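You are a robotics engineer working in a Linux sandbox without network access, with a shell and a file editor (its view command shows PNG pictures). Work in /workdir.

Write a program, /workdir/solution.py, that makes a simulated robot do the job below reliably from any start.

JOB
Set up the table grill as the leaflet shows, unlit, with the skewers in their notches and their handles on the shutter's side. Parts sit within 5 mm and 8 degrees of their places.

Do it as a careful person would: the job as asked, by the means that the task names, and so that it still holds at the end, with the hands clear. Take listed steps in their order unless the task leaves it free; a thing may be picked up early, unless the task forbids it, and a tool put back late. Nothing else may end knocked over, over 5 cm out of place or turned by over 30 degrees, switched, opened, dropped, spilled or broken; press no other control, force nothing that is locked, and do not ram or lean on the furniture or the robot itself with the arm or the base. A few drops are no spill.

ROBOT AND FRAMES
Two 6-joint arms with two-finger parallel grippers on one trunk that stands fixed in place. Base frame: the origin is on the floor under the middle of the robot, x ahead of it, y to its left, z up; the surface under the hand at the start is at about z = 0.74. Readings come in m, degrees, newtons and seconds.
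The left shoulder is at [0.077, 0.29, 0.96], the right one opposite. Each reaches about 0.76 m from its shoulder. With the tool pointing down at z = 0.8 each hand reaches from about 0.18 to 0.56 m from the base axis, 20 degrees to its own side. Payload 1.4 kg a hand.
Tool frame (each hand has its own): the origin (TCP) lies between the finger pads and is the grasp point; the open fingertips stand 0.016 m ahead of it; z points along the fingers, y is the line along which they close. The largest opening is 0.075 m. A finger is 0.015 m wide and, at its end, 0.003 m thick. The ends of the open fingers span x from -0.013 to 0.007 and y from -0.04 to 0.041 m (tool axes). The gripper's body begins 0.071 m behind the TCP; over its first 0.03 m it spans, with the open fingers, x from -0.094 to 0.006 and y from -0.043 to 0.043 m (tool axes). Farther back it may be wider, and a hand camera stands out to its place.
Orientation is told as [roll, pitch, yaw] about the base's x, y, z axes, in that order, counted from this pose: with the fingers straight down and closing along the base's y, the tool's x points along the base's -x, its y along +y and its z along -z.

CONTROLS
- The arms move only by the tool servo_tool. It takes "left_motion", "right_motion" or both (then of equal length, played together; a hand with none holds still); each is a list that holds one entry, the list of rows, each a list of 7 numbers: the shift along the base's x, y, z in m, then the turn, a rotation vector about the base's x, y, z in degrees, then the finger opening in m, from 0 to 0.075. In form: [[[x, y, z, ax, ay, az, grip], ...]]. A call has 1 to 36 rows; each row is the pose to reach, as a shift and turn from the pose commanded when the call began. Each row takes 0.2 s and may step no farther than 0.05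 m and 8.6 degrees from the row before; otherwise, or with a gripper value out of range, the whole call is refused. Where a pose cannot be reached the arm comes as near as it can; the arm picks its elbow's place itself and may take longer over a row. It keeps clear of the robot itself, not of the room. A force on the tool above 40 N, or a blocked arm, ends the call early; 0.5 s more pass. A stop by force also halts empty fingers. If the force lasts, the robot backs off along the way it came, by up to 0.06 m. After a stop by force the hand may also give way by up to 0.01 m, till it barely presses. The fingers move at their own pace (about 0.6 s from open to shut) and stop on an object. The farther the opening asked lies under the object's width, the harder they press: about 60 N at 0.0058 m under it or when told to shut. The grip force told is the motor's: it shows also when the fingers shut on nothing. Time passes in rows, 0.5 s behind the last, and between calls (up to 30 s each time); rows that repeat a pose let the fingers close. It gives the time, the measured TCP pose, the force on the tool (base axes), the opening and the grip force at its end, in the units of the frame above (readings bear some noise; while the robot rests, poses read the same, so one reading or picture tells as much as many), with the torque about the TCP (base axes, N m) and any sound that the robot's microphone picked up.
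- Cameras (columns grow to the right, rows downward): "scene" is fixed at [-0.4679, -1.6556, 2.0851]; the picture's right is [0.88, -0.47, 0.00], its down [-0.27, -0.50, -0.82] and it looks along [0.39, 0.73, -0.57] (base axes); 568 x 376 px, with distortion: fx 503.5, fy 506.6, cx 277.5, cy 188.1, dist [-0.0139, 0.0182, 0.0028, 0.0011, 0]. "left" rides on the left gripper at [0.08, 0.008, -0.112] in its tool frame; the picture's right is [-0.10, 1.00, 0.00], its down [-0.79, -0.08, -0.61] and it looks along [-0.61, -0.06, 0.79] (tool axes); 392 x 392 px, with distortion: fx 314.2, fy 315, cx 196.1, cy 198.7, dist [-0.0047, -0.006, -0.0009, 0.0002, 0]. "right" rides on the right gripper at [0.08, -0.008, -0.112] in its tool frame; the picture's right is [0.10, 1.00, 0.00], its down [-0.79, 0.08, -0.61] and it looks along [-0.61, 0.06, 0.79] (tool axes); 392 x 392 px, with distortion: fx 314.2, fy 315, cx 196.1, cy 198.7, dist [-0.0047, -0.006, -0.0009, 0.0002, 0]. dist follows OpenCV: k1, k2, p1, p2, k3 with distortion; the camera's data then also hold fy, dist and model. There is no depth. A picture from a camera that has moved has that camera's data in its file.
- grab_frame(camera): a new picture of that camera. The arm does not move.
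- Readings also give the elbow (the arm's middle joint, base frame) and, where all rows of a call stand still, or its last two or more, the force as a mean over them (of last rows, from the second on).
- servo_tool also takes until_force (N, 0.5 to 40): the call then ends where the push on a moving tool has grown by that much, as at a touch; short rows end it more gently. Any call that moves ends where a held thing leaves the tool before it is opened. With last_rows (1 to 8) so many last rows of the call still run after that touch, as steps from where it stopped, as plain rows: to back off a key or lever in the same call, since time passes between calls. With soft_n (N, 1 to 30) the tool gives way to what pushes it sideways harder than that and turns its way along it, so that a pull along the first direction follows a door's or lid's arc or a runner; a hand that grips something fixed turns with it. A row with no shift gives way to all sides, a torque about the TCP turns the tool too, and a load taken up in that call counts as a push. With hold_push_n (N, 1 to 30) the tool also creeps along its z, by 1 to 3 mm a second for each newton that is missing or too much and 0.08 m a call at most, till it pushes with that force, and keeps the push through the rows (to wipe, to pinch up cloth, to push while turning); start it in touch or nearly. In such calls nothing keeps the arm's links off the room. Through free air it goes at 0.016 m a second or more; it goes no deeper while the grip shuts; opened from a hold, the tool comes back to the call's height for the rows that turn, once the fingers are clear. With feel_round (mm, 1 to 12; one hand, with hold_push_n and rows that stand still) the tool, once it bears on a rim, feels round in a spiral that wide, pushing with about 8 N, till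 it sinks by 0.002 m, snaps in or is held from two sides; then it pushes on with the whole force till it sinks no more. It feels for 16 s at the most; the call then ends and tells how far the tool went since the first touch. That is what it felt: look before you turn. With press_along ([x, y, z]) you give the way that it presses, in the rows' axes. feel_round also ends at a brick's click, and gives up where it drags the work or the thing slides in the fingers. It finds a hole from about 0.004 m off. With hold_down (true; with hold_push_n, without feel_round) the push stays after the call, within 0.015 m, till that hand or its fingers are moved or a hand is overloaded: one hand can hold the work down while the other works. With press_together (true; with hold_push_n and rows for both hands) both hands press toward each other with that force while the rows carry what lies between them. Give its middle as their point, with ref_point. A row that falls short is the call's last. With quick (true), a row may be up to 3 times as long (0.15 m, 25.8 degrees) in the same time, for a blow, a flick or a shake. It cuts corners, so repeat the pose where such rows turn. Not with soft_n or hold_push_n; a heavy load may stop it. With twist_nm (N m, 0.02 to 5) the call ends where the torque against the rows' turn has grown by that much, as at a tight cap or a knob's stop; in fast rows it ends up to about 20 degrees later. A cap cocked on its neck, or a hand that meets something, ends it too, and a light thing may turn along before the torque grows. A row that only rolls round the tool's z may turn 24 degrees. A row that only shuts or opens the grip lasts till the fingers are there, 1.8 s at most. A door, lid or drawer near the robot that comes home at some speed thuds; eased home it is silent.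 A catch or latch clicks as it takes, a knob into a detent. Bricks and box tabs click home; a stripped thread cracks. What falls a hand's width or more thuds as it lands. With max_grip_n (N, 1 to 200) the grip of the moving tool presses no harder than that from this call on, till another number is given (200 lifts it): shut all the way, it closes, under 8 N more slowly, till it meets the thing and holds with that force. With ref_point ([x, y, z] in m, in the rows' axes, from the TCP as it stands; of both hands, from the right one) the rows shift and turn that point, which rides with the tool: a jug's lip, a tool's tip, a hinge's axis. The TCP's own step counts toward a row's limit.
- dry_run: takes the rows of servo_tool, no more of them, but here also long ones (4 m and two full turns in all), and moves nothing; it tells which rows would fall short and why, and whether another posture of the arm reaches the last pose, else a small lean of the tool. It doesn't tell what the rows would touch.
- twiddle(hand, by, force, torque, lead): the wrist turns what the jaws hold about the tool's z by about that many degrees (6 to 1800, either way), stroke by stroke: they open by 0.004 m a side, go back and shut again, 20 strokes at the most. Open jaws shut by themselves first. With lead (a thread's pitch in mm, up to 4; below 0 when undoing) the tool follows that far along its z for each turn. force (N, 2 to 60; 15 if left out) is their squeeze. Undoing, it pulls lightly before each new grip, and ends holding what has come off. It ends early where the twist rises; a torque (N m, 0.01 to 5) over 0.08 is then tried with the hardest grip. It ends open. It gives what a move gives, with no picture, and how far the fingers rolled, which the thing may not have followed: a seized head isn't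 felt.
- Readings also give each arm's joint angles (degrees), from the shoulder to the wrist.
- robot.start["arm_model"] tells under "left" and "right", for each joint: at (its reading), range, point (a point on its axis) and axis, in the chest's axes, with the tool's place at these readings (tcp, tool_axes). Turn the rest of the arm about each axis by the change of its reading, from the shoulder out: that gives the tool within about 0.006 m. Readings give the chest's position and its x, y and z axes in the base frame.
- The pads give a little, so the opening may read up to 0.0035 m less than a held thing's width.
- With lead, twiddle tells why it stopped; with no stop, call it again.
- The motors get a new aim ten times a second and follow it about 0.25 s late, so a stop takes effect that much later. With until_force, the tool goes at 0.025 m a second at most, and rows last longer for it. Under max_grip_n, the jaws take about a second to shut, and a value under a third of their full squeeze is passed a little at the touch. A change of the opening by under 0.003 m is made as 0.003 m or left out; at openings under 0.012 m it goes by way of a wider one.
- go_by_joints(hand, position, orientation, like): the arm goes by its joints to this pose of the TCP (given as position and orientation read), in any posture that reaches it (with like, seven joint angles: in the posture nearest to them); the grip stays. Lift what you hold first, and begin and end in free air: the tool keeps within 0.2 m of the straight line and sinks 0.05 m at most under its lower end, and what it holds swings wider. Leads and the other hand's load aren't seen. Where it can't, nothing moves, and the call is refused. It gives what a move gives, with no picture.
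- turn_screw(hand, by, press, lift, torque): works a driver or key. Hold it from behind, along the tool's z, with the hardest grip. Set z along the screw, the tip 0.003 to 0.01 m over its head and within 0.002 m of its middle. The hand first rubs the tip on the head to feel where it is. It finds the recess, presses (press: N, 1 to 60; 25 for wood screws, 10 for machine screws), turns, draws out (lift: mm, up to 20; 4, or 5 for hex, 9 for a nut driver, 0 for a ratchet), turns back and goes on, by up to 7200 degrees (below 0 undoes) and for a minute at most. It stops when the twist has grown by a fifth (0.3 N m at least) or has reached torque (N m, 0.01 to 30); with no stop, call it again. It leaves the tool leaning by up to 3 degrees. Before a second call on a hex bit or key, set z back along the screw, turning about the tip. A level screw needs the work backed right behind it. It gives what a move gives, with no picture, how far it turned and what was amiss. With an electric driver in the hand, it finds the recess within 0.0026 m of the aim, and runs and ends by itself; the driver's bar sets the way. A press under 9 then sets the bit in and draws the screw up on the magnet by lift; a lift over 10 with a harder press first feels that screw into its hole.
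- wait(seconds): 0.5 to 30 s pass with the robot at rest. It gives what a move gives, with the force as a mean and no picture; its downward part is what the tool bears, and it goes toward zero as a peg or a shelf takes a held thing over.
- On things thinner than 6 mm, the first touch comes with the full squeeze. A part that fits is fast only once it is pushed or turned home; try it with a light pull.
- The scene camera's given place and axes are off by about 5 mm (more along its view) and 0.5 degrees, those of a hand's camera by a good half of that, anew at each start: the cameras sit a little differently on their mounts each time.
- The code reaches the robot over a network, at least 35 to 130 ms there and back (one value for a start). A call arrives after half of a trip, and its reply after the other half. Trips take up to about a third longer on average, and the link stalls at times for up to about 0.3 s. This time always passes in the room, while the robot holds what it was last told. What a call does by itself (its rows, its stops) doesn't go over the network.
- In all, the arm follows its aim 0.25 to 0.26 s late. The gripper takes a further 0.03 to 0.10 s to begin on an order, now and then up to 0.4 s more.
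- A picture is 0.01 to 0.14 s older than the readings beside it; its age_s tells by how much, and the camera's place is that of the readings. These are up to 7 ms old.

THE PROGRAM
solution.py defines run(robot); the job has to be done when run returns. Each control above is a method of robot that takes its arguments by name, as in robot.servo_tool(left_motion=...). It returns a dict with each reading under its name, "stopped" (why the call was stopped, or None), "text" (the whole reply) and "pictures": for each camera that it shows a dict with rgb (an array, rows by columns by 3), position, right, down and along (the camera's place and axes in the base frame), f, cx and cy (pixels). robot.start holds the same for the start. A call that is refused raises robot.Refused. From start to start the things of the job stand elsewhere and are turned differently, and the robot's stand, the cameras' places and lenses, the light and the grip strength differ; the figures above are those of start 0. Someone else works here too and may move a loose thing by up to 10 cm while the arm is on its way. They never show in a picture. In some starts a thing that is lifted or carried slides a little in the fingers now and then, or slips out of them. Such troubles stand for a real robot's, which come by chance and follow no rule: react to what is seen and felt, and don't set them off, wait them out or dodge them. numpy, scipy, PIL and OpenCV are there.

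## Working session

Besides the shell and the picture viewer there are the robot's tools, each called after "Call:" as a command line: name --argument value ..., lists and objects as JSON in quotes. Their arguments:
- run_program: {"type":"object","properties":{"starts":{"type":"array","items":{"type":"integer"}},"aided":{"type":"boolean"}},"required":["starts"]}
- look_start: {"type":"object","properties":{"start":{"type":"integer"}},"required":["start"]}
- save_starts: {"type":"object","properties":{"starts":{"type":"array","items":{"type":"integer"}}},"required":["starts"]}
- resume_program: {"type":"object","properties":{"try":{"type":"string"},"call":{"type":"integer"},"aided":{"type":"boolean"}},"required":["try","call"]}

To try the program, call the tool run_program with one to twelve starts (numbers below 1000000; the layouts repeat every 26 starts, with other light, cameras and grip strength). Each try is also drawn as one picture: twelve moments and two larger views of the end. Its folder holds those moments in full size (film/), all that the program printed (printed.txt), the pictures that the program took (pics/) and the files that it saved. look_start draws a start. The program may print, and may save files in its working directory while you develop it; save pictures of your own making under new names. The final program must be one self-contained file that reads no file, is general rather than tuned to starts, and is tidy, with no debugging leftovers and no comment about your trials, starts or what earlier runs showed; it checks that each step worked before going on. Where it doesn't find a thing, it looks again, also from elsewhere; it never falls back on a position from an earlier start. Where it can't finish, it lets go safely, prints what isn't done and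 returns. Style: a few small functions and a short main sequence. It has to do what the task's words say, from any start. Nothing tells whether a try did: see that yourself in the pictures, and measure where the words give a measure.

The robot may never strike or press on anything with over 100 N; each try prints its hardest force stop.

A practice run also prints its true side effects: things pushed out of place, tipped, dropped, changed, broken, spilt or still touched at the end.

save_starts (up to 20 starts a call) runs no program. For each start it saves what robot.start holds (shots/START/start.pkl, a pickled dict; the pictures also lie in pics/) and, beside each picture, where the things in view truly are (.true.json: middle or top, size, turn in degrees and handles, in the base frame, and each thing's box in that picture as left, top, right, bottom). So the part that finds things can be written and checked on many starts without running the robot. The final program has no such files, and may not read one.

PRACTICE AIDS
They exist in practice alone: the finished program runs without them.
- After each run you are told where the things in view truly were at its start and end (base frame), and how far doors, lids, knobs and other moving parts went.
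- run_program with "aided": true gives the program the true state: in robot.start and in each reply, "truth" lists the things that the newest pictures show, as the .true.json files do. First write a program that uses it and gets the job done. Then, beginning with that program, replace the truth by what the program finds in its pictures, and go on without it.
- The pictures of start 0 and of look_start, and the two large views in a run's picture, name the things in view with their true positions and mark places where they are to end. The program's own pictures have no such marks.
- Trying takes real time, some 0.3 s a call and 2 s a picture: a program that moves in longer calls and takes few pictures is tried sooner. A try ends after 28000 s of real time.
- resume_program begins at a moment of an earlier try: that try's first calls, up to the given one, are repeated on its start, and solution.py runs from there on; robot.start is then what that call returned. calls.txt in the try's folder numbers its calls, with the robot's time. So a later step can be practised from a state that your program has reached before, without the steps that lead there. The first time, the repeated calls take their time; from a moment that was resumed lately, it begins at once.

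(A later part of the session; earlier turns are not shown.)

```bash
cd /workdir; cat src/d_plan.py src/e_find.py src/f_bench.py
```

```text
# ---------------------------------------------------------------- finding a way

def hand_room(tools, widths, obstacles):
    """The clearance of the gripper at these poses and openings."""
    points, spreading, radii = hand_balls()
    return clearance(apply(tools, points + spreading * np.reshape(widths, (-1, 1, 1))), radii, obstacles)


def arm_room(arm, joints, obstacles):
    """The clearance of the gripper and of what it holds at these joint angles."""
    tools = arm.pose_for(BELIEF.values, joints)
    room = hand_room(tools, max(arm.width, arm.grip), obstacles)
    if arm.held:
        load = tools @ inv(arm.pose) @ arm.held.pose
        room = np.minimum(room, clearance(apply(load, arm.held.shape.skin), 0.0, obstacles))
    return room


def route(arm, goal, obstacles):
    """Joint angles that lead to the goal, well clear of everything but near both ends."""
    ends = np.array([arm.joints, goal])
    end_room, end_places = arm_room(arm, ends, obstacles), chain(ends)[-1][:, :3, 3]

    def free(joints):
        away = norm(chain(joints)[-1][:, None, :3, 3] - end_places, axis=-1)
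        need = np.minimum((end_room - 0.3 * end_room.clip(0) - MM + 0.25 * away).min(1), 0.025)
        return arm_room(arm, joints, obstacles) >= need

    nodes = ends[0] + RNG.uniform(-0.4, 1.4, (500, 1)).clip(0, 1) * (ends[1] - ends[0])
    nodes += RNG.uniform(0.03, 0.5, (500, 1)) * (RNG.normal(size=(500, 6)) * (0.6, 0.8, 1, 1, 1, 1) - (0, 1, 0, 0, 0, 0))
    nodes = nodes.clip(*LIMITS)
    nodes = np.vstack([ends, nodes[free(nodes)]])
    costs = norm((nodes[:, None] - nodes) * (1, 1, 0.8, 0.5, 0.5, 0.3), axis=-1) + 0.1
    checked = set()
    for _ in range(400):
        before, way = dijkstra(costs, indices=1, return_predecessors=True)[1], [0]
        while before[way[-1]] >= 0:
            way.append(before[way[-1]])
        if way[-1] != 1:
            break
        for a, b in set(zip(way, way[1:])) - checked:
            if not free(np.linspace(nodes[a], nodes[b], int(costs[a, b] / 0.025) + 2)[1:-1]).all():
                costs[a, b] = costs[b, a] = 0
                break
            checked.add((a, b))
        else:
            return nodes[way[1:]]
    raise Trouble('no free way for the %s arm' % arm.side)


def viewpoints(targets, near, far):
    """Many chance poses of the tool from which its camera looks at one of the targets, past the fingers."""
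    targets = targets[RNG.integers(len(targets), size=4000)]
    yaw, tilt, lean = RNG.uniform((-110, -20, -25), (110, 40, 25), (len(targets), 3)).T * DEG
    spot = (0.08, 0, -0.112) + RNG.uniform(near, far, (len(targets), 1)) * (-np.sin(21 * DEG), 0, np.cos(21 * DEG))
    return shift(*targets.T) @ turn(Z, yaw) @ turn(Y, -tilt) @ turn(X, lean) @ DOWN @ shift(*-spot.T)


def in_sight(arm, tools, points, screens):
    """How large each point's surroundings would show from each pose of the tool; nought if behind a screen."""
    mount = inv(arm.pose) @ arm.camera.pose
    eyes, free = tools @ mount, unobstructed(arm.lens, mount, max(arm.width, arm.grip))
    local = apply(inv(eyes), points)
    seen = lookup(free, project(arm.lens, local)) & (local[..., Z] > 0)
    load = [(arm.held.shape.cores, tools @ inv(arm.pose) @ arm.held.pose)] if arm.held else []
    for boxes, pose in screens + load:
        back, (rows, columns) = np.broadcast_to(inv(pose), tools.shape), np.nonzero(seen)
        seen[rows, columns] = ~hidden(apply(back, points)[rows, columns], (back @ eyes)[rows, :3, 3], boxes)
    return seen * 0.3 * (eyes[:, None, Z, 3] - points[:, Z]) / np.sum(local ** 2, -1)


def precision(arm, tools, thing, screens):
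    """How well a shot from each pose of the tool would pin down a thing's pose, from nought to one."""
    points, ways, _ = thing.shape.outline((inv(thing.pose) @ shift(*thing.middle + (0, 0, 1)))[:3, 3])
    some = RNG.permutation(len(points))[:150]
    points, ways = apply(thing.pose, points[some]), ways[some] @ thing.pose[:3, :3].T
    sizes = in_sight(arm, tools, points, screens + [(thing.shape.cores, thing.pose)]).clip(0, 1.4)
    rays = points - (tools @ inv(arm.pose) @ arm.camera.pose)[:, None, :3, 3]
    normals = np.cross(rays, ways) * (sizes / norm(rays, axis=-1))[..., None]
    slopes = np.concatenate([normals, np.cross(points - thing.middle, normals) / 0.05], -1)
    spread = inv(0.4 * np.swapaxes(slopes, 1, 2) @ slopes + 0.04 * np.eye(6))
    return (1 + np.trace(spread, axis1=1, axis2=2)) ** -0.5 * sizes.any(1)


# ---------------------------------------------------------------- finding things

CELL = 3 * MM
WORK_PLACE = (-0.48, 0.42, -0.28, 0.32)  # x from, x to, y from, y to, seen from the grill
SKEWERS = ('chicken', 'leek')
# What each kind looks like from above: its height, and patches (colour, weight, x from, x to, y from, y to).


def patch(colour, length, width):
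    """A rectangle of one colour with none of that colour round it."""
    x, y = length / 2, width / 2
    sides = (-x, x, y + 4, y + 12), (-x, x, -y - 12, -y - 4), (x + 4, x + 12, -y, y), (-x - 12, -x - 4, -y, y)
    return [(colour, 1, -x, x, -y, y)] + [(colour, weight, *side) for weight, side in zip((-.3, -.3, -.2, -.2), sides)]


HANDLE = [(AMBER, 0.2, -98, -72, -4, 4), (AMBER, -0.1, -98, -72, 9, 17), (AMBER, -0.1, -98, -72, -17, -9)]
PATTERNS = {
    'leaflet': (4, [(PALE, 1, -210, 210, 3, 15), (PALE, -0.8, -210, 210, -15, -3), (PALE, -0.2, 216, 250, 3, 15),
                    (PALE, -0.2, -250, -216, 3, 15)]),
    'platter': (5, patch(PALE, 188, 258)),
    'pan': (6, patch(PALE, 196, 72) + [(DARK, 0.15, -15, 15, -8, 8)]),
    'grate': (4, patch(DARK, 108, 95)),
    'rail': (23, patch(PALE, 258, 8)),
    'charcoal': (12, patch(DARK, 82, 24)),
    'chicken': (13, patch(RED, 72, 26) + HANDLE),
    'leek': (13, patch(GREEN, 70, 28) + HANDLE),
    'holder': (14, patch(AMBER, 70, 32) + [(RED, 0.8, -35, 35, -16, 16)]),
}


def from_above(shots, frame, extent, height, screens, images):
    """The shots' images blended on a level plane in the frame, and where any of them shows it."""
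    x, y = np.meshgrid(np.arange(*extent[:2], CELL), np.arange(*extent[2:], CELL), indexing='ij')
    points = apply(frame, np.stack([x, y, np.full(x.shape, height)], -1))
    total, weights = 0, 0
    for shot in shots:
        eye = shot.eye
        local = apply(inv(eye), points)
        pixels, distance = project(shot.picture, local), norm(local, axis=-1)
        seen = lookup(shot.free, pixels) & (local[..., Z] > 0)
        for boxes, pose in screens:
            seen[seen] = ~hidden(apply(inv(pose), points[seen]), (inv(pose) @ eye)[:3, 3], boxes)
        weight = seen * ((eye[Z, 3] - points[..., Z]) / distance) ** 8 / distance ** 2
        total, weights = total + weight * lookup(images(shot), pixels), weights + weight
    return np.float32(total / (weights + 1e-9)), weights > 0


def matches(maps, patches, frame, extent, angles, count):
    """The best places of a pattern in the maps, each as a score and a pose."""
    reach = int(np.hypot(*np.abs([p[2:] for p in patches]).reshape(-1, 2, 2).max((0, 2))) * MM / CELL) + 1
    u, v = np.mgrid[-reach:reach + 1, -reach:reach + 1] * CELL / MM
    scores = np.zeros((len(angles),) + maps.shape[1:], np.float32)
    for score, angle in zip(scores, angles):
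        x, y, kernels = u * np.cos(angle) + v * np.sin(angle), v * np.cos(angle) - u * np.sin(angle), {}
        for colour, weight, x0, x1, y0, y1 in patches:
            inside = (np.minimum(np.minimum(x - x0, x1 - x), np.minimum(y - y0, y1 - y)) * MM / CELL + 0.5).clip(0, 1)
            kernels[colour] = kernels.get(colour, 0) + weight * inside / inside.sum()
        for colour, kernel in kernels.items():
            score += cv2.filter2D(maps[colour], -1, np.float32(kernel), borderType=cv2.BORDER_CONSTANT)
    best, which = scores.max(0), scores.argmax(0)
    peaks = np.argwhere(best == maximum_filter(best, 7))
    return [(best[i, j], frame @ shift(extent[0] + i * CELL, extent[2] + j * CELL) @ turn(Z, angles[which[i, j]]))
            for i, j in peaks[np.argsort(-best[tuple(peaks.T)])[:count]]]


def grill_guesses(shot):
    """Places where bright strips look like the grill's rim."""
    frame, extent = shift(z=TABLE), (0.1, 0.8, -0.45, 0.75)
    light, seen = from_above([shot], frame, extent, 0.1, [], lambda shot: np.log(shot.tones.sum(-1) + 3))
    fine, coarse = (cv2.GaussianBlur(light, (0, 0), s) / (cv2.GaussianBlur(np.float32(seen), (0, 0), s) + 1e-6) for s in (1.3, 5))
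    ridges = ((fine - coarse) / 0.06).clip(-1, 1) * seen
    rim = [(0, 0.35, -130, 130, 50, 66), (0, 0.35, -130, 130, -66, -50), (0, 0.15, 114, 130, -38, 38),
           (0, 0.15, -130, -114, -38, 38)]
    return matches(ridges[None], rim, frame, extent, np.arange(-180, 0, 4) * DEG, 4)


def detect(shots, grill, wanted, screens):
    """The likeliest poses of the wanted things (a list of kinds) on the table, each with its kind and score."""
    found = []
    for kind in filter(wanted.count, PATTERNS):
        height, patches = PATTERNS[kind]
        maps, seen = from_above(shots, grill.pose, WORK_PLACE, height * MM, screens, lambda shot: shot.colours)
        angles = np.zeros(1) if kind == 'leaflet' else np.arange(0, 360 if kind in SKEWERS else 180, 3) * DEG
        for score, pose in matches(maps, patches, grill.pose, WORK_PLACE, angles, 30):
            points = apply(pose, SHAPES[kind].skin * (0.8, 0.5, 1))
            taken = [(k, p) for k, p, _ in found if k != 'platter' or kind not in SKEWERS]
            if score > 0.3 and [k for k, *_ in found].count(kind) < wanted.count(kind) and not any(
                    covers(*other, points) > 0.15 for other in taken):
                found.append((kind, pose, score))
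    return found


def covers(kind, pose, points):
    """The share of the points that lie over a thing; a leaflet's picture reaches far behind it."""
    bounds = SHAPES[kind].bounds[:2] + (((-0.05, 0.05), (0, 0.4)) if kind == 'leaflet' else 0)
    local = apply(inv(pose), points)[:, :2]
    return np.mean(((local > bounds[:, 0]) & (local < bounds[:, 1])).all(1))


# ---------------------------------------------------------------- the robot at its work place

PARKED = np.array([0, -25, 95, 84, 0, 0]) * DEG
KIT = ['leaflet', 'platter', 'holder', 'pan'] + 2 * ['grate', 'rail', 'leek'] + 3 * ['chicken'] + 4 * ['charcoal']
LYING = six((5, 5, 0.3), (0.3, 0.3, 5))  # the doubt about a thing on the table whose place is known roughly


class Bench:
    """Both arms and all the things that they have found."""

    def __init__(self, robot):
        self.arms = [Arm(robot, side) for side in ('left', 'right')]
        self.grill, self.things = None, []
        for arm in self.arms:
            arm.find_fingertips(arm.lens)

    def obstacles(self, arm, without=None):
        fixed = [(SHAPES['trunk'], np.eye(4)), (SHAPES['shoulders'], np.eye(4))]
        fixed += [(SHAPES['hand'], other.pose_for(BELIEF.values, PARKED)) for other in self.arms if other is not arm]
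        if not self.grill:
            return fixed + [(SHAPES['unknown'], np.eye(4))]
        fixed += [(SHAPES[kind], self.grill.pose) for kind in ('grill', 'beyond', 'unsurveyed')[:2 if self.things else 3]]
        return fixed + [(thing.shape, thing.pose) for thing in self.things if thing not in (without, arm.held)]

    def screens(self):
        """What hides the table from the cameras."""
        return [(SHAPES['trunk'].boxes, np.eye(4)), (self.grill.shape.bounds[None], self.grill.pose)]

    def go(self, arm, joints):
        """Takes an arm to these joint angles, once the other one is out of the way."""
        for other in self.arms:
            if other is not arm and norm(other.joints - PARKED) > 0.1:
                other.play(route(other, PARKED, self.obstacles(other)))
        arm.play(route(arm, joints, self.obstacles(arm)), 0.7 if arm.held else 1.0)

    def best_look(self, arm, tools, worth):
        """A shot from that one of the tool's poses which is worth most; None if none is worth anything."""
        joints = arm.joints_for(tools[arm.slack(tools) > 3 * DEG][:350])
        joints = joints[arm_room(arm, joints, self.obstacles(arm)) > 0.022]
        if len(joints):
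            ranks = worth(arm.pose_for(BELIEF.values, joints)) * np.exp(-0.06 * norm(joints - arm.joints, axis=1))
            if ranks.max() > 0:
                self.go(arm, joints[ranks.argmax()])
                return arm.look()

    def look_at(self, arm, thing, distances=(0.15, 0.33), near=None):
        """A telling shot of a thing; with near, from close to that pose of the tool."""
        if near is None:
            tools = viewpoints(thing.middle + RNG.normal(size=(50, 3)) * (0.02, 0.02, 0), *distances)
        else:
            moves = RNG.uniform((-1, -1, 0, -1, -1, -1), 1, (350, 6)) * six((90, 90, 100), 20) * RNG.uniform(size=(350, 1))
            tools = shift(*near[:3, 3]) @ twist(moves) @ shift(*-near[:3, 3]) @ near
        screens = [(SHAPES['trunk'].boxes, np.eye(4))] + [(other.shape.cores, other.pose) for other in [self.grill]
                                                          if other is not thing]

        def worth(tools):
            away = 0 if near is None else norm(untwist(inv(near) @ tools) / six(200, 60), axis=1)
            return precision(arm, tools, thing, screens) * np.exp(-away)
        shot = self.best_look(arm, tools, worth)
        if not shot:
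            raise Trouble('no way to look at the %s' % thing.kind)
        return shot

    def locate(self, shot, thing, least=0.5):
        return shot.locate(thing, [self.grill] + self.things, least) >= least

    def check_grill(self, shot):
        """Refines the grill's place and the arm's calibration; tells whether the shot agrees with them."""
        count = shot.sees(self.grill, self.things)
        return count < 60 or self.locate(shot, self.grill, 0.6) or count < 200

    def find_grill(self):
        self.grill, grill = None, self.grill or Thing('grill', np.eye(4), LYING)
        for attempt in range(12):
            arm = self.arms[attempt % 3 == 1]
            spot = np.array([(0.5, 0.1, 0.82), (0.5, -0.05, 0.82), (0.42, 0.35, 0.82)][attempt % 3])
            area = spot + RNG.normal(size=(60, 3)) * (0.06, 0.1, 0)
            shot = self.best_look(arm, viewpoints(spot + RNG.normal(size=(50, 3)) * 0.03, 0.27, 0.42), lambda tools: np.sqrt(
                in_sight(arm, tools, area, [])).mean(1) * (abs(tools[:, Y, 3]) < 0.34))
            if shot and self.recognise_grill(shot, grill):
                return
        raise Trouble('the grill was not found')

    def recognise_grill(self, shot, grill):
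        """Whether the shot shows the grill and closer looks bear it out."""
        guesses = [shot.guess(grill.shape, pose, six((20, 20, 12), (3, 3, 5))) for _, pose in grill_guesses(shot)]
        share, pose = max(guesses, key=lambda guess: guess[0])
        before = BELIEF.values.copy(), BELIEF.spread.copy()
        grill.put(shift(*pose[:2, 3], TABLE) @ turn(Z, np.arctan2(pose[Y, X], pose[X, X])), six((50, 50, 0.1), (0.1, 0.1, 20)))
        if share >= 0.7 and shot.sees(grill) > 600 and shot.locate(grill, least=0.7, start=pose) >= 0.7:
            self.grill = grill
            if all(self.locate(self.look_at(shot.arm, grill, (0.22, 0.4)), grill, 0.68) for _ in range(2)):
                return True
        self.grill, (BELIEF.values, BELIEF.spread) = None, before
        return False

    def survey(self, wanted):
        """Looks over the whole work place until the wanted kinds of things are found there."""
        x, y = combinations(np.arange(-0.46, 0.41, 0.025), np.arange(-0.26, 0.29, 0.025))
        spots = np.c_[x, y, np.full(len(x), 0.01)]
        spots = spots[(box_distance(spots, self.grill.shape.bounds[None])[:, 0] > 0.015) & ((y < 0.21) | (x < -0.25))]
        spots, shots = apply(self.grill.pose, spots), []
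        for enough in (0.55, 0.75, 0.9):
            seen = np.zeros(len(spots))
            for arm in sorted(self.arms, key=lambda arm: -norm(arm.joints - PARKED)):
                self.sweep(arm, spots, seen, enough, shots)
            found = detect(shots, self.grill, wanted, self.screens())
            if len(found) == len(wanted):
                break
        return found, shots

    def sweep(self, arm, spots, seen, enough, shots):
        """Takes shots until the arm's side of the spots has been seen well enough."""
        mine = norm(spots - arm.foot.base[:3, 3], axis=1) < norm(spots - arm.foot.base[:3, 3] * (1, -1, 1), axis=1) + 0.04

        def gain(tools):
            return (in_sight(arm, tools, spots[mine], self.screens()).clip(0, enough) - seen[mine]).clip(0).sum(1) - 1.5
        if not any(shot.arm is arm for shot in shots) and mine.sum() > 20:
            shots.append(self.look_at(arm, self.grill, (0.22, 0.45)))
            self.check_grill(shots[-1])
        for _ in range(10):
            open_spots = spots[mine & (seen < enough)]
            shot = len(open_spots) and self.best_look(arm, viewpoints(open_spots, 0.24, 0.44), gain)
            if not shot:
                return
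            self.check_grill(shot)
            np.maximum(seen, in_sight(arm, arm.pose[None], spots, self.screens())[0], out=seen)
            shots.append(shot)

    def find_things(self):
        """Finds all that lies on the table, afresh."""
        kept = [thing for thing in self.things if thing.carrier or thing.kind == 'leaflet']
        wanted = list((Counter(KIT) - Counter(thing.kind for thing in kept)).elements())
        found, shots = self.survey(wanted)
        self.things = kept
        for kind, pose, _ in found:
            if kind in SKEWERS and any(covers(*other[:2], pose[None, :3, 3]) for other in found if other[0] == 'platter'):
                pose = shift(z=4 * MM) @ pose
            self.things.append(Thing(kind, pose @ turn(X, -30 * DEG * (kind == 'leaflet')), LYING))
        if not any(thing.kind == 'shutter' for thing in kept):
            self.things += [Thing('shutter', thing.pose @ shift(z=4 * MM), LYING) for thing in self.things
                            if thing.kind == 'holder']
        for thing in self.things:
            if thing not in kept and thing.kind != 'leaflet':
                self.locate(max(shots, key=lambda shot: shot.sees(thing, [self.grill]) / norm(
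                    shot.eye[:3, 3] - thing.middle) ** 0.5), thing, 0.55)
```

```bash
cd /workdir; cat src/g_grip.py src/h_hand.py
```

```text
# ---------------------------------------------------------------- choosing a grip

PAD = np.array([0.5, 0, 11]) * MM  # the spot on the fingers that is set on the part
# For each kind its grips: places along the part, height, turn of the jaws, width between them, and a cost.
GRIPS = {
    'shutter': [((0,), 41, 0, 6, 0)],
    'pan': [((0,), 15, 0, 5.4, 0), ((0,), 15, 90, 36, 0.5)],
    'grate': [((0,), 16, 0, 7.2, 0), ((0,), 16, 90, 31, 0.5)],
    'charcoal': [((0,), 11, 0, 25, 0), ((-14, 14), 11, 0, 25, 1)],
    'rail': [((0,), 16, 0, 9, 0.3), ((-22, 22), 18, 0, 9, 0)],
    'chicken': [((0,), 11.5, 0, 27, 0), ((-23.5, 23.5), 11.5, 0, 27, 0.7)],
}
GRIPS['leek'] = GRIPS['chicken']
BACK = 0.06  # how far before the grip the hand stops to look


@lru_cache(maxsize=None)
def grips(kind):
    """Each grip's spot on the part, the tool's pose at that spot, the part's width there and the grip's cost."""
    rows = [(x * MM, z * MM, (yaw + flip) * DEG, tilt * DEG, width * MM, cost + (tilt / 40) ** 2 * (1 + (tilt < 0)))
            for xs, z, yaw, width, cost in GRIPS[kind] for x in xs for flip in (0, 180) for tilt in range(-40, 56, 5)]
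    x, z, yaw, tilt, widths, costs = np.array(rows).T
    return shift(x, 0, z) @ turn(Z, yaw), turn(Y, -tilt) @ DOWN @ shift(*-PAD), widths, costs


@lru_cache(maxsize=None)
def releases(kind):
    """Poses in which a part may be let go, seen from its place, and their costs."""
    if kind == 'shutter':
        lean, depth = np.array([(6, 14), (9, 12), (12, 9), (15, 7), (18, 5)]).T
        poses = shift(0, 3.7 * MM, (28.4 - depth) * MM) @ turn(X, lean * DEG) @ shift(y=-3 * MM)
        return poses, (lean / 12) ** 2
    if kind == 'rail':
        lean, depth = combinations(np.arange(-12, 25, 4), (7, 10))
        depth = np.minimum(depth, 70 / (abs(lean) + 1)) * MM
        poses = shift(z=13.4 * MM - depth / 2) @ turn(X, lean * DEG) @ shift(z=-depth / 2)
        return poses, (lean / 8) ** 2 + 0.7 * (depth < 8 * MM)
    leans, ease = (np.arange(-32, 33, 4), 16) if kind in ('charcoal', *SKEWERS) else (np.arange(-12, 13, 4), 5)
    lean, drop = combinations(leans, (1, 4, 8, 13, 20))
    shape = SHAPES[kind]
    poses = shift(z=shape.middle[Z]) @ turn(X, lean * DEG) @ shift(z=-shape.middle[Z])
    sunk = 0 if kind in SKEWERS else -apply(poses, shape.skin)[..., Z].min(1)
    return shift(z=drop * MM + sunk) @ poses, (lean / ease) ** 2 + (drop / 6) ** 2


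class Stop:
    """The ways to have the hand at one end of a carry: rows are grips, columns their variants.

    Their clearance is worked out only as they come into question.
    """

    def __init__(self, arm, part, pose, tools, costs, approaches, openings, obstacles, wanted):
        self.arm, self.part, self.pose, self.tools, self.obstacles, self.wanted = arm, part, pose, tools, obstacles, wanted
        self.openings = np.broadcast_to(openings, costs.shape)
        self.approaches = np.broadcast_to(approaches, costs.shape + (3,))
        slack = arm.slack(tools) / DEG
        self.costs = np.where(slack > 0, costs + (1 - slack / 8).clip(0) ** 2, np.inf)
        self.checked, self.least = np.isinf(self.costs), self.costs.min(1)

    def best(self, grip):
        """The tool's pose, the way that it comes from and its opening, in the grip's cheapest variant."""
        variant = grip, self.costs[grip].argmin()
        return self.tools[variant], self.approaches[variant], self.openings[variant]

    def check(self, grip):
        """Whether the grip's cheapest variant has been checked; if not, a few more are."""
        order = np.argsort(self.costs[grip])
        if self.checked[grip, order[0]]:
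            return True
        batch = grip, order[~self.checked[grip, order]][:32]
        room = hand_room(self.tools[batch], self.openings[batch], self.obstacles)
        good = np.flatnonzero(room > self.wanted - 5 * MM)
        offsets = np.linspace(0.15, 1, 6)[:, None, None] ** 2 * self.approaches[batch][good]
        ways = shift(*np.moveaxis(offsets, -1, 0)) @ self.tools[batch][good]
        on_way = hand_room(ways.reshape(-1, 4, 4), np.tile(self.openings[batch][good], 6), self.obstacles).reshape(6, -1)
        room[good] = np.minimum(room[good], np.where(self.arm.slack(ways) > 0, on_way, -1).min(0))
        lack = (self.wanted - room).clip(0) / (5 * MM)
        self.costs[batch] += np.where(lack < 1, 3 * lack ** 2, np.inf)
        self.checked[batch], self.least[grip] = True, self.costs[grip].min()
        return False


def pick_stop(bench, arm, part, pose):
    """Ways to take a part that lies at the pose. The jaws may come askew or leaning: they right it as they shut."""
    spots, holds, widths, costs = grips(part.kind)
    lean, skew, spare = combinations(np.arange(-32, 33, 8), np.arange(-30, 31, 10), (9, 16))
    rise = shift(z=abs(np.sin(lean * DEG)) * widths[:, None] / 4)
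    tools = pose @ spots[:, None] @ rise @ turn(Z, skew * DEG) @ turn(X, lean * DEG) @ holds[:, None]
    openings = (widths[:, None] / np.cos(skew * DEG) + (spare + 0.4 * abs(skew)) * MM).clip(0, OPEN).round(3)
    obstacles = bench.obstacles(arm, part) + [(part.shape, pose)]
    return Stop(arm, part, pose, tools, costs[:, None] + (lean / 12) ** 2 + (skew / 12) ** 2 + 0.3 * (spare < 16),
                -BACK * tools[..., :3, Z], openings, obstacles, 5.5 * MM)


def place_stop(bench, arm, parts, place, holds, widths):
    """Ways to bring one of the parts, held in these ways, to a place."""
    part = parts[0]
    poses, costs = releases(part.kind)
    if part.kind not in SKEWERS:
        poses, costs = np.vstack([poses, poses @ turn(Z, np.pi)]), np.r_[costs, costs]
    poses, spare = place @ np.vstack([poses, poses]), np.repeat((4, 10), len(poses)) * MM
    costs = np.r_[costs + 0.4, costs]
    tools, rises = poses @ holds[:, None], np.maximum(TABLE + 0.115 - poses[:, Z, 3], 0.03)[:, None]
    ups = poses[:, :3, Z] if part.kind == 'shutter' else np.eye(3)[Z] + 0.5 * (poses[:, :3, Z] - np.eye(3)[Z]) * (
        part.kind == 'charcoal')
    return Stop(arm, part, place, tools, np.tile(costs, (len(holds), 1)), ups * rises,
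                widths[:, None] + spare, bench.obstacles(arm, part), 4 * MM)


def cheapest(plans, limit=np.inf):
    """The cheapest plan's cost, its first carry and the grip for that. A plan is a list of carries, a carry of stops."""
    while True:
        totals = [[sum(stop.least for stop in carry) for carry in plan] for plan in plans]
        costs = [sum(map(np.min, total)) + 4 * (len(total) - 1) for total in totals]
        if min(costs) > limit:
            return np.inf, None, None
        if min(costs) > 25:
            raise Trouble('no way to handle the %s' % plans[0][0][0].part.kind)
        best = np.argmin(costs)
        if all([stop.check(total.argmin()) for carry, total in zip(plans[best], totals[best]) for stop in carry]):
            return costs[best], plans[best][0], totals[best][0].argmin()


# ---------------------------------------------------------------- taking and placing

# The leaflet's steps: each part's kind and its place, seen from the grill.
STEPS = ([('shutter', shift(0, -70.2 * MM, 16.6 * MM)), ('pan', shift(0, 0, 20.5 * MM))]
         + [('grate', shift(x * MM, 0, 46 * MM)) for x in (-57, 57)]
         + [('charcoal', shift(x * MM, y * MM, 51.3 * MM)) for y in (23.5, -23.5) for x in (-56, 56)]
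         + [('rail', shift(0, y * MM, 86.6 * MM)) for y in (43, -43)]
         + [(kind, shift(x * MM, 0, 95.6 * MM) @ turn(Z, 90 * DEG)) for kind, x in zip(3 * SKEWERS, range(-88, 89, 44))])
# For parts that go into guides: the height of their mouth, and how widely the hand circles there to find it.
MOUTHS = {'shutter': (45 * MM, 1.5 * MM), 'pan': (46 * MM, 3 * MM), 'grate': (0.1, 2.5 * MM), 'rail': (0.1, 1.5 * MM)}
SQUEEZE = {'chicken': 10, 'leek': 10, 'charcoal': 30}  # newtons; the other parts bear the full grip


def free_spots(bench, part):
    """Places on the table, in easy reach, where a part may be set down for a new grip."""
    x, y, yaw = RNG.uniform((0.27, -0.4, -np.pi), (0.56, 0.55, np.pi), (400, 3)).T
    spots = shift(x, y, TABLE) @ turn(Z, yaw)
    lifted = apply(shift(z=0.03) @ spots, part.shape.skin)
    around = [(shape, shift(z=0.03) @ pose) for shape, pose in bench.obstacles(bench.arms[0], part)]
    on_table = apply(inv(bench.grill.pose), lifted)[..., Y].min(1) > WORK_PLACE[2] + 0.03
    return spots[on_table & (clearance(lifted, 0.0, around) > 0.02)][:12]


def plan_carry(bench, parts, place):
    """The first carry of the best way to get one of the parts to the place, and the grip for it."""
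    spots, holds, widths, _ = grips(parts[0].kind)
    ends = {arm: place_stop(bench, arm, parts, place, spots @ holds, widths) for arm in bench.arms}
    picks = [pick_stop(bench, arm, part, part.pose) for part in parts for arm in bench.arms]
    plans = [[(pick, ends[pick.arm])] for pick in picks]
    if cheapest(plans, 7)[0] > 7 and parts[0].kind != 'shutter':
        _, (easiest,), _ = cheapest([[(pick,)] for pick in picks])
        for spot in free_spots(bench, easiest.part):
            firsts = [(pick, place_stop(bench, pick.arm, [pick.part], spot, spots @ holds, widths))
                      for pick in picks if pick.part is easiest.part]
            seconds = [(pick_stop(bench, arm, easiest.part, spot), ends[arm]) for arm in bench.arms]
            plans += itertools.product(firsts, seconds)
    return cheapest(plans)[1:]


def lifted(tool, pose):
    """The tool's pose once it has lifted a part at this pose clear of the table or of the grill."""
    return shift(z=0.04 if pose[Z, 3] < TABLE + 0.01 else max(TABLE + 0.115 - pose[Z, 3], 0.04)) @ tool


def take(bench, pick, grip):
    """Grips a part and lifts it."""
    arm, part = pick.arm, pick.part
    tool, _, opening = pick.best(grip)
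    spot, hold, width, _ = (table[grip] for table in grips(part.kind))
    grasp = inv(pick.pose) @ tool
    arm.set_grip(opening)
    bench.go(arm, arm.joints_for(part.pose @ grasp @ shift(z=-BACK)))
    for back, doubt in ((0.025, LYING), (0.008, LYING / 3)):
        part.loosen(doubt)
        if not bench.locate(arm.look(), part):
            raise Trouble('the %s is not where it was' % part.kind)
        arm.move(part.pose @ grasp @ shift(z=-back))
    if arm.move(part.pose @ grasp) > 5 * MM:
        raise Trouble('the fingers did not get round the %s' % part.kind)
    miss, up = untwist(inv(part.pose @ grasp) @ arm.pose), lifted(arm.pose, part.pose)
    arm.set_grip(0, max_grip_n=SQUEEZE.get(part.kind, 200))
    if not width - 4.5 * MM < arm.width < width + 6 * MM:
        raise Trouble('the %s was not gripped well' % part.kind)
    arm.held = part
    part.put(inv(spot @ hold @ twist(miss * (1, 0, 1, 0, 1, 0))), LYING, arm)
    arm.move(up)


def see_held(bench, shot):
    """Finds how the held part lies between the pads, where it may have slid."""
    part = shot.arm.held
    across = abs(part.base[Y, X]) > 0.7
    for scale in (1, 3):
        part.loosen(scale * (six((0.5, 2, 2), (3, 1, 1)) if across else six((2, 0.5, 2), (1, 3, 1))))
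        if bench.locate(shot, part):
            return
    raise Trouble('the %s is not seen in the hand' % part.kind)


def lower(bench, arm, release, rise):
    """Takes the held part down to a pose seen from the grill, circling where it enters its guides."""
    def aim(offset):
        return bench.grill.pose @ shift(*offset) @ release @ inv(arm.held.pose) @ arm.pose
    mouth, radius = MOUTHS.get(arm.held.kind, (0, 0))
    depth = max(mouth - release[Z, 3], 0)
    way = rise @ bench.grill.pose[:3, :3] / rise[Z] * ((1, 1, 1) if arm.held.kind != 'shutter' else (0, 0, 1))
    bench.go(arm, arm.joints_for(aim(way * max(rise[Z], depth + 0.02))))
    for height in (14 * MM, 5 * MM):
        arm.move(aim(way * (depth + height)))
    if depth:
        share = np.linspace(0, 1, 33)[1:]
        radii = radius * np.minimum(6 * np.minimum(share, 1 - share), 1)
        heights = depth + 5 * MM - share * min(11 * MM, depth + 5 * MM)
        arm.play(arm.joints_for(aim((radii * np.cos(8 * np.pi * share), radii * np.sin(8 * np.pi * share), heights))), 0.06)
    arm.move(aim(0 * way), 0.25)


def put(bench, arm, place):
    """Brings the held part to a place and lets it go."""
    part, place = arm.held, inv(bench.grill.pose) @ place

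    def plan():
        hold, width = inv(part.pose) @ arm.pose, arm.width + 1.5 * MM
        _, (stop,), _ = cheapest([[(place_stop(bench, arm, [part], bench.grill.pose @ place, hold[None], np.array([width])),)]])
        return stop.best(0)
    for _ in range(4):
        tool, rise, _ = plan()
        shot = bench.look_at(arm, bench.grill, near=shift(*rise) @ tool)
        see_held(bench, shot)
        if not bench.check_grill(shot):
            raise Trouble('the grill is not where it was')
        tool, rise, opening = plan()
        release = inv(bench.grill.pose) @ tool @ inv(arm.pose) @ part.pose
        lower(bench, arm, release, rise)
        shot = arm.look()
        see_held(bench, shot)
        bench.check_grill(shot)
        miss = apply(inv(bench.grill.pose) @ part.pose, part.shape.skin) - apply(release, part.shape.skin)
        log('  bottom', part.kind, miss.mean(0) * 1000, 'top %.1f' % (miss[:, Z].max() * 1000), 'release', s6(inv(place) @ release))
        if miss[:, Z].max() < 5 * MM and norm(miss.mean(0)[:2]) < 3 * MM:
            return let_go(bench, arm, place, release, opening, rise)
        arm.move(shift(*rise) @ arm.pose)
    raise Trouble('the %s does not go into its place' % part.kind)


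def let_go(bench, arm, place, release, opening, rise):
    part, arm.held = arm.held, None
    if release[X, :2] @ place[X, :2] < 0:
        place = place @ turn(Z, np.pi)
    part.put(place, LYING, bench.grill)
    arm.set_grip(opening)
    arm.move(shift(*rise) @ arm.pose)
    arm.set_grip(OPEN if hand_room(arm.pose[None], OPEN, bench.obstacles(arm))[0] > 5 * MM else opening)


def inspect(bench, arm, part):
    """Finds where a part that was let go has come to rest."""
    for scale in (1, 2):
        shot = bench.look_at(arm, part)
        bench.check_grill(shot)
        part.loosen(scale * six(3, 3))
        if bench.locate(shot, part):
            if abs(part.pose[Z, 3] - TABLE) < 8 * MM:
                part.put(part.pose, LYING)
            return
    bench.things.remove(part)
    raise Trouble('the %s is not where it was put' % part.kind)


def seated(bench, part, place):
    """Whether a part sits at a place, given as seen from the grill."""
    pose, middle = inv(bench.grill.pose @ place) @ part.pose, part.shape.middle
    along = pose[X, X] if part.kind in SKEWERS else abs(pose[X, X])
    askew, tilt = (5, 15) if part.kind not in MOUTHS else (2.5, 5)
    return (part.carrier is bench.grill and norm(apply(pose, middle[None]) - middle) < 3.8 * MM
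            and along > np.cos(askew * DEG) and pose[Z, Z] > np.cos(tilt * DEG))


def pending(bench):
    return [(kind, place) for kind, place in STEPS
            if not any(seated(bench, part, place) for part in bench.things if part.kind == kind)]


def advance(bench, kind, place):
    """Carries one part to the place, or to where it can be gripped better."""
    parts = [part for part in bench.things if part.kind == kind and not any(seated(bench, part, p) for _, p in STEPS)]
    if not parts:
        raise Trouble('no %s was found' % kind)
    (pick, end), grip = plan_carry(bench, [part for part in parts if part.carrier] or parts, bench.grill.pose @ place)
    take(bench, pick, grip)
    put(bench, pick.arm, end.pose)
    inspect(bench, pick.arm, pick.part)
    log('PLACED', kind, s6(inv(end.pose) @ pick.part.pose), seated(bench, pick.part, place))


def recover(bench):
    """Empties the hands and takes them clear."""
    for arm in bench.arms:
        if arm.held and arm.width < 2.5 * MM:
            bench.things.remove(arm.held)
            arm.held = None
        if arm.held:
            part = arm.held
            put(bench, arm, free_spots(bench, part)[0])
            part.put(part.pose, LYING)
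        elif arm.grip == 0:
            arm.set_grip(arm.width + 8 * MM)
        if arm.pose[Z, 3] < TABLE + 0.13:
            arm.move(arm.pose @ shift(z=-0.04))
        bench.go(arm, PARKED)
        arm.set_grip(OPEN)
```

```bash
cd /workdir; cat x_dbg.py x_main.py ed.py lg.py ov.py t16.py; ls runs | tail; ls start0/pics
```

```text
# ---- debugging harness (not part of the final program)
import pickle,time,os,traceback,sys
from PIL import Image,ImageDraw
np.set_printoptions(precision=1,suppress=True,linewidth=200)
KIND={'ash pan':'pan','fire grate':'grate','charcoal stick':'charcoal','vent shutter':'shutter','skewer rail':'rail','chicken skewer':'chicken','leek skewer':'leek','clay table grill':'grill','shutter holder':'holder','skewer platter':'platter'}
class D: n=0;truth=[];bench=None;t0=time.time();c0=time.process_time();f=None;last=None;rec=[]
def log(*a):
    D.f=D.f or open('log.txt','w');print('[%d]'%D.n,*a,file=D.f,flush=True)
class Spy:
    def __init__(s,r):s.r=r;s.start=r.start;s.Refused=r.Refused
    def __getattr__(s,k):
        def f(**a):
            r=getattr(s.r,k)(**a);D.n+=1;D.last=r
            if k=='servo_tool':D.rec.append((a,{q:v for q,v in r.items() if q not in('pictures','truth','text')}))
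            if k=='grab_frame':D.truth=r.get('truth',[])
            if r.get('stopped'):log('STOPPED',r['stopped'])
            t=r.get('text','')
            for l in t.split('\n'):
                if any(w in l for w in('sound','thud','click','heard','leaves','left the')):log('TEXT',l[:200])
            return r
        return f
def s6(T):v=untwist(T)/six(1,1);return '(%.1f %.1f %.1f|%.1f %.1f %.1f)'%tuple(v)
def overlay(shot,thing,share):
    if not hasattr(shot,'im'):shot.im=Image.fromarray(shot.picture['rgb']).resize((784,784),Image.BICUBIC);shot.n=D.n
    back=inv(shot.eye);b=D.bench
    others=[o for o in ([b.grill]+b.things if b and b.grill else []) if o is not thing]
    px=shot.visible(thing.shape,back@thing.pose,[(o.shape,back@o.pose) for o in others])[1]
    d=ImageDraw.Draw(shot.im)
    for u,v in px*2+0.5:d.rectangle((u-.5,v-.5,u+.5,v+.5),fill=(0,255,0) if thing.kind!='grill' else (255,0,255))
    os.makedirs('ov',exist_ok=True);shot.im.save('ov/%03d.jpg'%shot.n,quality=88)
    return len(px)
_locate=Shot.locate
def locate(shot,thing,others=(),least=0.5,**k):
    before=inv(shot.eye)@thing.pose
    share=_locate(shot,thing,others,least,**k)
    if least<=1 and thing.kind!='hand':
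        n=overlay(shot,thing,share);after=inv(shot.eye)@thing.pose
        tr=[np.array(t['centre']) for t in D.truth if KIND.get(t['name'])==thing.kind]
        e=min((thing.middle-t for t in tr),key=norm)*1000 if tr else ''
        log('  loc',shot.arm.side[0],thing.kind,'%.2f'%share,n,'moved',s6(inv(before)@after),'vs truth',e)
    return share
Shot.locate=locate
def traced(owner,name,after=None):
    f=getattr(owner,name) if owner else globals()[name]
    def g(*a,**k):
        t=time.process_time()
        try:r=f(*a,**k)
        except Trouble as e:
            if not getattr(e,'told',0):log('TROUBLE in',name,':',e);e.told=1
            raise
        if after:after(r,time.process_time()-t,*a,**k)
        return r
    if owner:setattr(owner,name,g)
    else:globals()[name]=g
traced(Arm,'move',lambda r,t,arm,tool,*a,**k:log('  move miss(base)',(arm.pose-tool)[:3,3]*1000,'rot',untwist(inv(tool)@arm.pose)[3:]/DEG,'F',arm.force))
traced(Arm,'set_grip',lambda r,t,arm,w,**k:log('  grip %.1f -> %.1f'%(w*1000,arm.width*1000)))
traced(Bench,'go',lambda r,t,b,arm,j:log('  go',arm.side[0],j/DEG,'miss',(arm.joints-j)/DEG,'%.1fs'%t))
traced(None,'cheapest',lambda r,t,*a,**k:log('  cheapest %.1f %.1fs'%(r[0],t)))
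traced(Bench,'find_things',lambda r,t,b:log('things',Counter(t.kind for t in b.things),'%.0fs'%t))
_init=Bench.__init__
def init(b,robot):D.bench=b;_init(b,robot)
Bench.__init__=init
def checkpoint(extra=None):
    b=D.bench;rs=[a.robot for a in b.arms]
    for a in b.arms:a.robot=None
    ids={id(o):i for i,o in enumerate(b.arms+[b.grill]+b.things)}
    def fr(f):return (f.slots,f.base,ids.get(id(f.carrier)))
    st=dict(n=D.n,v=BELIEF.values,s=BELIEF.spread,rng=RNG.bit_generator.state,extra=extra,things=[(t.kind,fr(t)) for t in [b.grill]+b.things],
        arms=[dict(camera=fr(a.camera),held=ids.get(id(a.held)),**{k:getattr(a,k) for k in('joints','grip','width','reading','lens')}) for a in b.arms])
    os.makedirs('ck',exist_ok=True);pickle.dump(st,open('ck/%d.pkl'%D.n,'wb'))
    for a,r in zip(b.arms,rs):a.robot=r
    log('CHECKPOINT',extra,'cpu %.0f wall %.0f'%(time.process_time()-D.c0,time.time()-D.t0))
def restore(st,robot):
    b=Bench.__new__(Bench);D.bench=b;D.n=st['n']
    if robot is not None:robot.start=dict(robot.start,pictures={s:a['lens'] for s,a in zip(('left','right'),st['arms'])})
    b.arms=[Arm(robot,s) for s in('left','right')]
    T=[Thing(k,np.eye(4),LYING) for k,_ in st['things']];b.grill,b.things=T[0],T[1:];objs=b.arms+T
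    def fr(f,v):f.slots,f.base,f.carrier=v[0],v[1],None if v[2] is None else objs[v[2]]
    for t,(_,v) in zip(T,st['things']):fr(t,v)
    for a,s in zip(b.arms,st['arms']):
        fr(a.camera,s['camera']);a.held=None if s['held'] is None else objs[s['held']]
        for k in('joints','grip','width','reading','lens'):setattr(a,k,s[k])
    BELIEF.values,BELIEF.spread=st['v'],st['s'];RNG.bit_generator.state=st['rng']
    return b
def run(robot):
    robot=Spy(robot)
    bench=Bench(robot);carries=0
    try:
        for k in range(5):
            try:
                if k:recover(bench)
                if not bench.grill:bench.find_grill()
                bench.find_things()
                while pending(bench) and carries<24:
                    checkpoint(len(pending(bench)));carries+=1
                    advance(bench,*pending(bench)[0])
                break
            except Trouble as e:
                log('FAILED',e);print(D.n,str(e)[:70])
        for a in bench.arms:bench.go(a,PARKED)
        print('left',[k for k,_ in pending(bench)],'carries',carries)
    except Exception:
        traceback.print_exc(file=sys.stdout)
    pickle.dump(D.rec,open('rec.pkl','wb'))
def sub(f,*pairs):
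    f=f if f.startswith('x_') or f.startswith('t') else 'src/'+f
    s=open(f).read()
    for a,b in zip(pairs[::2],pairs[1::2]):
        assert s.count(a)==1,(f,a,s.count(a));s=s.replace(a,b)
    open(f,'w').write(s)
def cut(f,a,b,new):
    f=f if f.startswith('x_') or f.startswith('t') else 'src/'+f
    s=open(f).read();assert s.count(a)==1,(f,a,s.count(a));i=s.index(a);j=s.index(b,i+1) if b else len(s)
    open(f,'w').write(s[:i]+new+s[j:])
import sys,glob,re
run=glob.glob('/workdir/runs/%03d_start%s'%(int(sys.argv[1]),sys.argv[2]))[0]
for l in open(run+'/log.txt'):
    m=re.match(r'\[(\d+)\]',l)
    if m and any(int(a.split('-')[0])<=int(m[1])<=int(a.split('-')[-1]) for a in sys.argv[3:]) and 'TEXT stopped' not in l:
        l=re.sub(r' +',' ',l.rstrip());l=re.sub(r' rot \[.*?\]','',l).replace('vs truth','T').replace('miss(base) ','').replace('[ ','[')
        print(l[:150])
import sys,glob,os
from sheet import sheet
run=glob.glob('/workdir/runs/%03d_start%s'%(int(sys.argv[1]),sys.argv[2]))[0]
scale=float(os.environ.get('S',0.55));fs=[];lb=[]
for a in sys.argv[3:]:
    raw=a.endswith('r');a=a.rstrip('r');lo,hi=(a.split('-')*2)[:2]
    for n in range(int(lo),int(hi)+1):
        f=glob.glob('%s/ov/%03d.jpg'%(run,n)) if not raw else []
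        f=f if not raw else glob.glob('%s/pics/%03d_[lr]*.png'%(run,n))
        if f:fs.append(f[0]);lb.append(n)
from PIL import Image
s=int(784*scale)
sheet([Image.open(f).resize((s,s),Image.LANCZOS) for f in fs],min(len(fs),max(1,1600//s)),'/workdir/view/a.png',lb)
# offline run with a perfect robot and the true layout
import sys,os,time
os.makedirs('/tmp/fake',exist_ok=True)
exec(open('/workdir/core.py').read());exec(open('/workdir/x_dbg.py').read())
import core,t14,ds
from cam import start
class Fake:
    class Refused(Exception):pass
    def __init__(s,n):
        s.start=start(n);s.r={k:v for k,v in s.start.items()};s.width=0.01
    def grab_frame(s,camera):return s.start
    def servo_tool(s,**k):
        for side in('left','right'):
            if side+'_motion' in k:
                rows=np.array(k[side+'_motion'][0]);d=np.diff(np.vstack([0*rows[0],rows]),axis=0)
                assert len(rows)<=36 and norm(d[:,:3],axis=1).max()<=.05
                R=Rotation.from_rotvec(np.vstack([[0,0,0],rows[:,3:6]]),degrees=True);assert (R[1:]*R[:-1].inv()).magnitude().max()<8.6*DEG
                s.r[side+'_position']=s.r[side+'_position']+rows[-1,:3]
                s.r[side+'_orientation']=(R[-1]*Rotation.from_euler('xyz',s.r[side+'_orientation'],degrees=True)).as_euler('xyz',degrees=True)
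                s.r[side+'_gripper_width']=max(rows[-1,6],s.width)
        return dict(s.r,stopped=None)
Shot.locate=lambda *a,**k:1.0
_take=take
def take(bench,pick,grip):
    R.width=grips(pick.part.kind)[2][grip];out.append('%s %s%.1f'%(pick.part.kind[:3],pick.arm.side[0],pick.least[grip]));_take(bench,pick,grip)
_ch=cheapest
def cheapest(plans,*a):
    r=_ch(plans,*a);D.cost=r[0];return r
_pc=plan_carry
def plan_carry(*a):
    r=_pc(*a);out.append('|%.1f'%D.cost);return r
def layout(n):
    if n in ds.NS:return ds.load(n)[1],t14.LEAF[n]
if __name__=='__main__':
  for n in map(int,sys.argv[1:]):
    os.chdir('/workdir');R=Fake(n);BELIEF.__init__();T,leaf=layout(n);b=Bench(Spy(R));out=[];t0=time.time();os.chdir('/tmp/fake')
    for k,p in T:
        t=Thing(k,p,LYING)
        if k=='grill':b.grill=t
        else:b.things.append(t)
    b.things.append(Thing('leaflet',b.grill.pose@shift(*leaf)@turn(X,-30*DEG),LYING))
    for _ in range(24):
        if not pending(b):break
        kind,place=pending(b)[0]
        try:advance(b,kind,place)
        except Trouble as e:
            part=next((a.held for a in b.arms if a.held),None) or [t for t in b.things if t.kind==kind and not seated(b,t,inv(b.grill.pose)@t.pose) or t.kind==kind and t.pose[2,3]<TABLE+.01][0]
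            out.append('[%s %.2f %.2f]'%(e,*part.middle[:2]));part.put(place,LYING,b.grill)
            for a in b.arms:a.held=None
    print(n,round(time.time()-t0),' '.join(out),flush=True)
013_start4
014_start4
015_start0
015_start1
015_start14
015_start2
015_start3
015_start4
015_start6
015_start7
000_left.json
000_left.png
000_right.json
000_right.png
000_scene.json
000_scene.png
```

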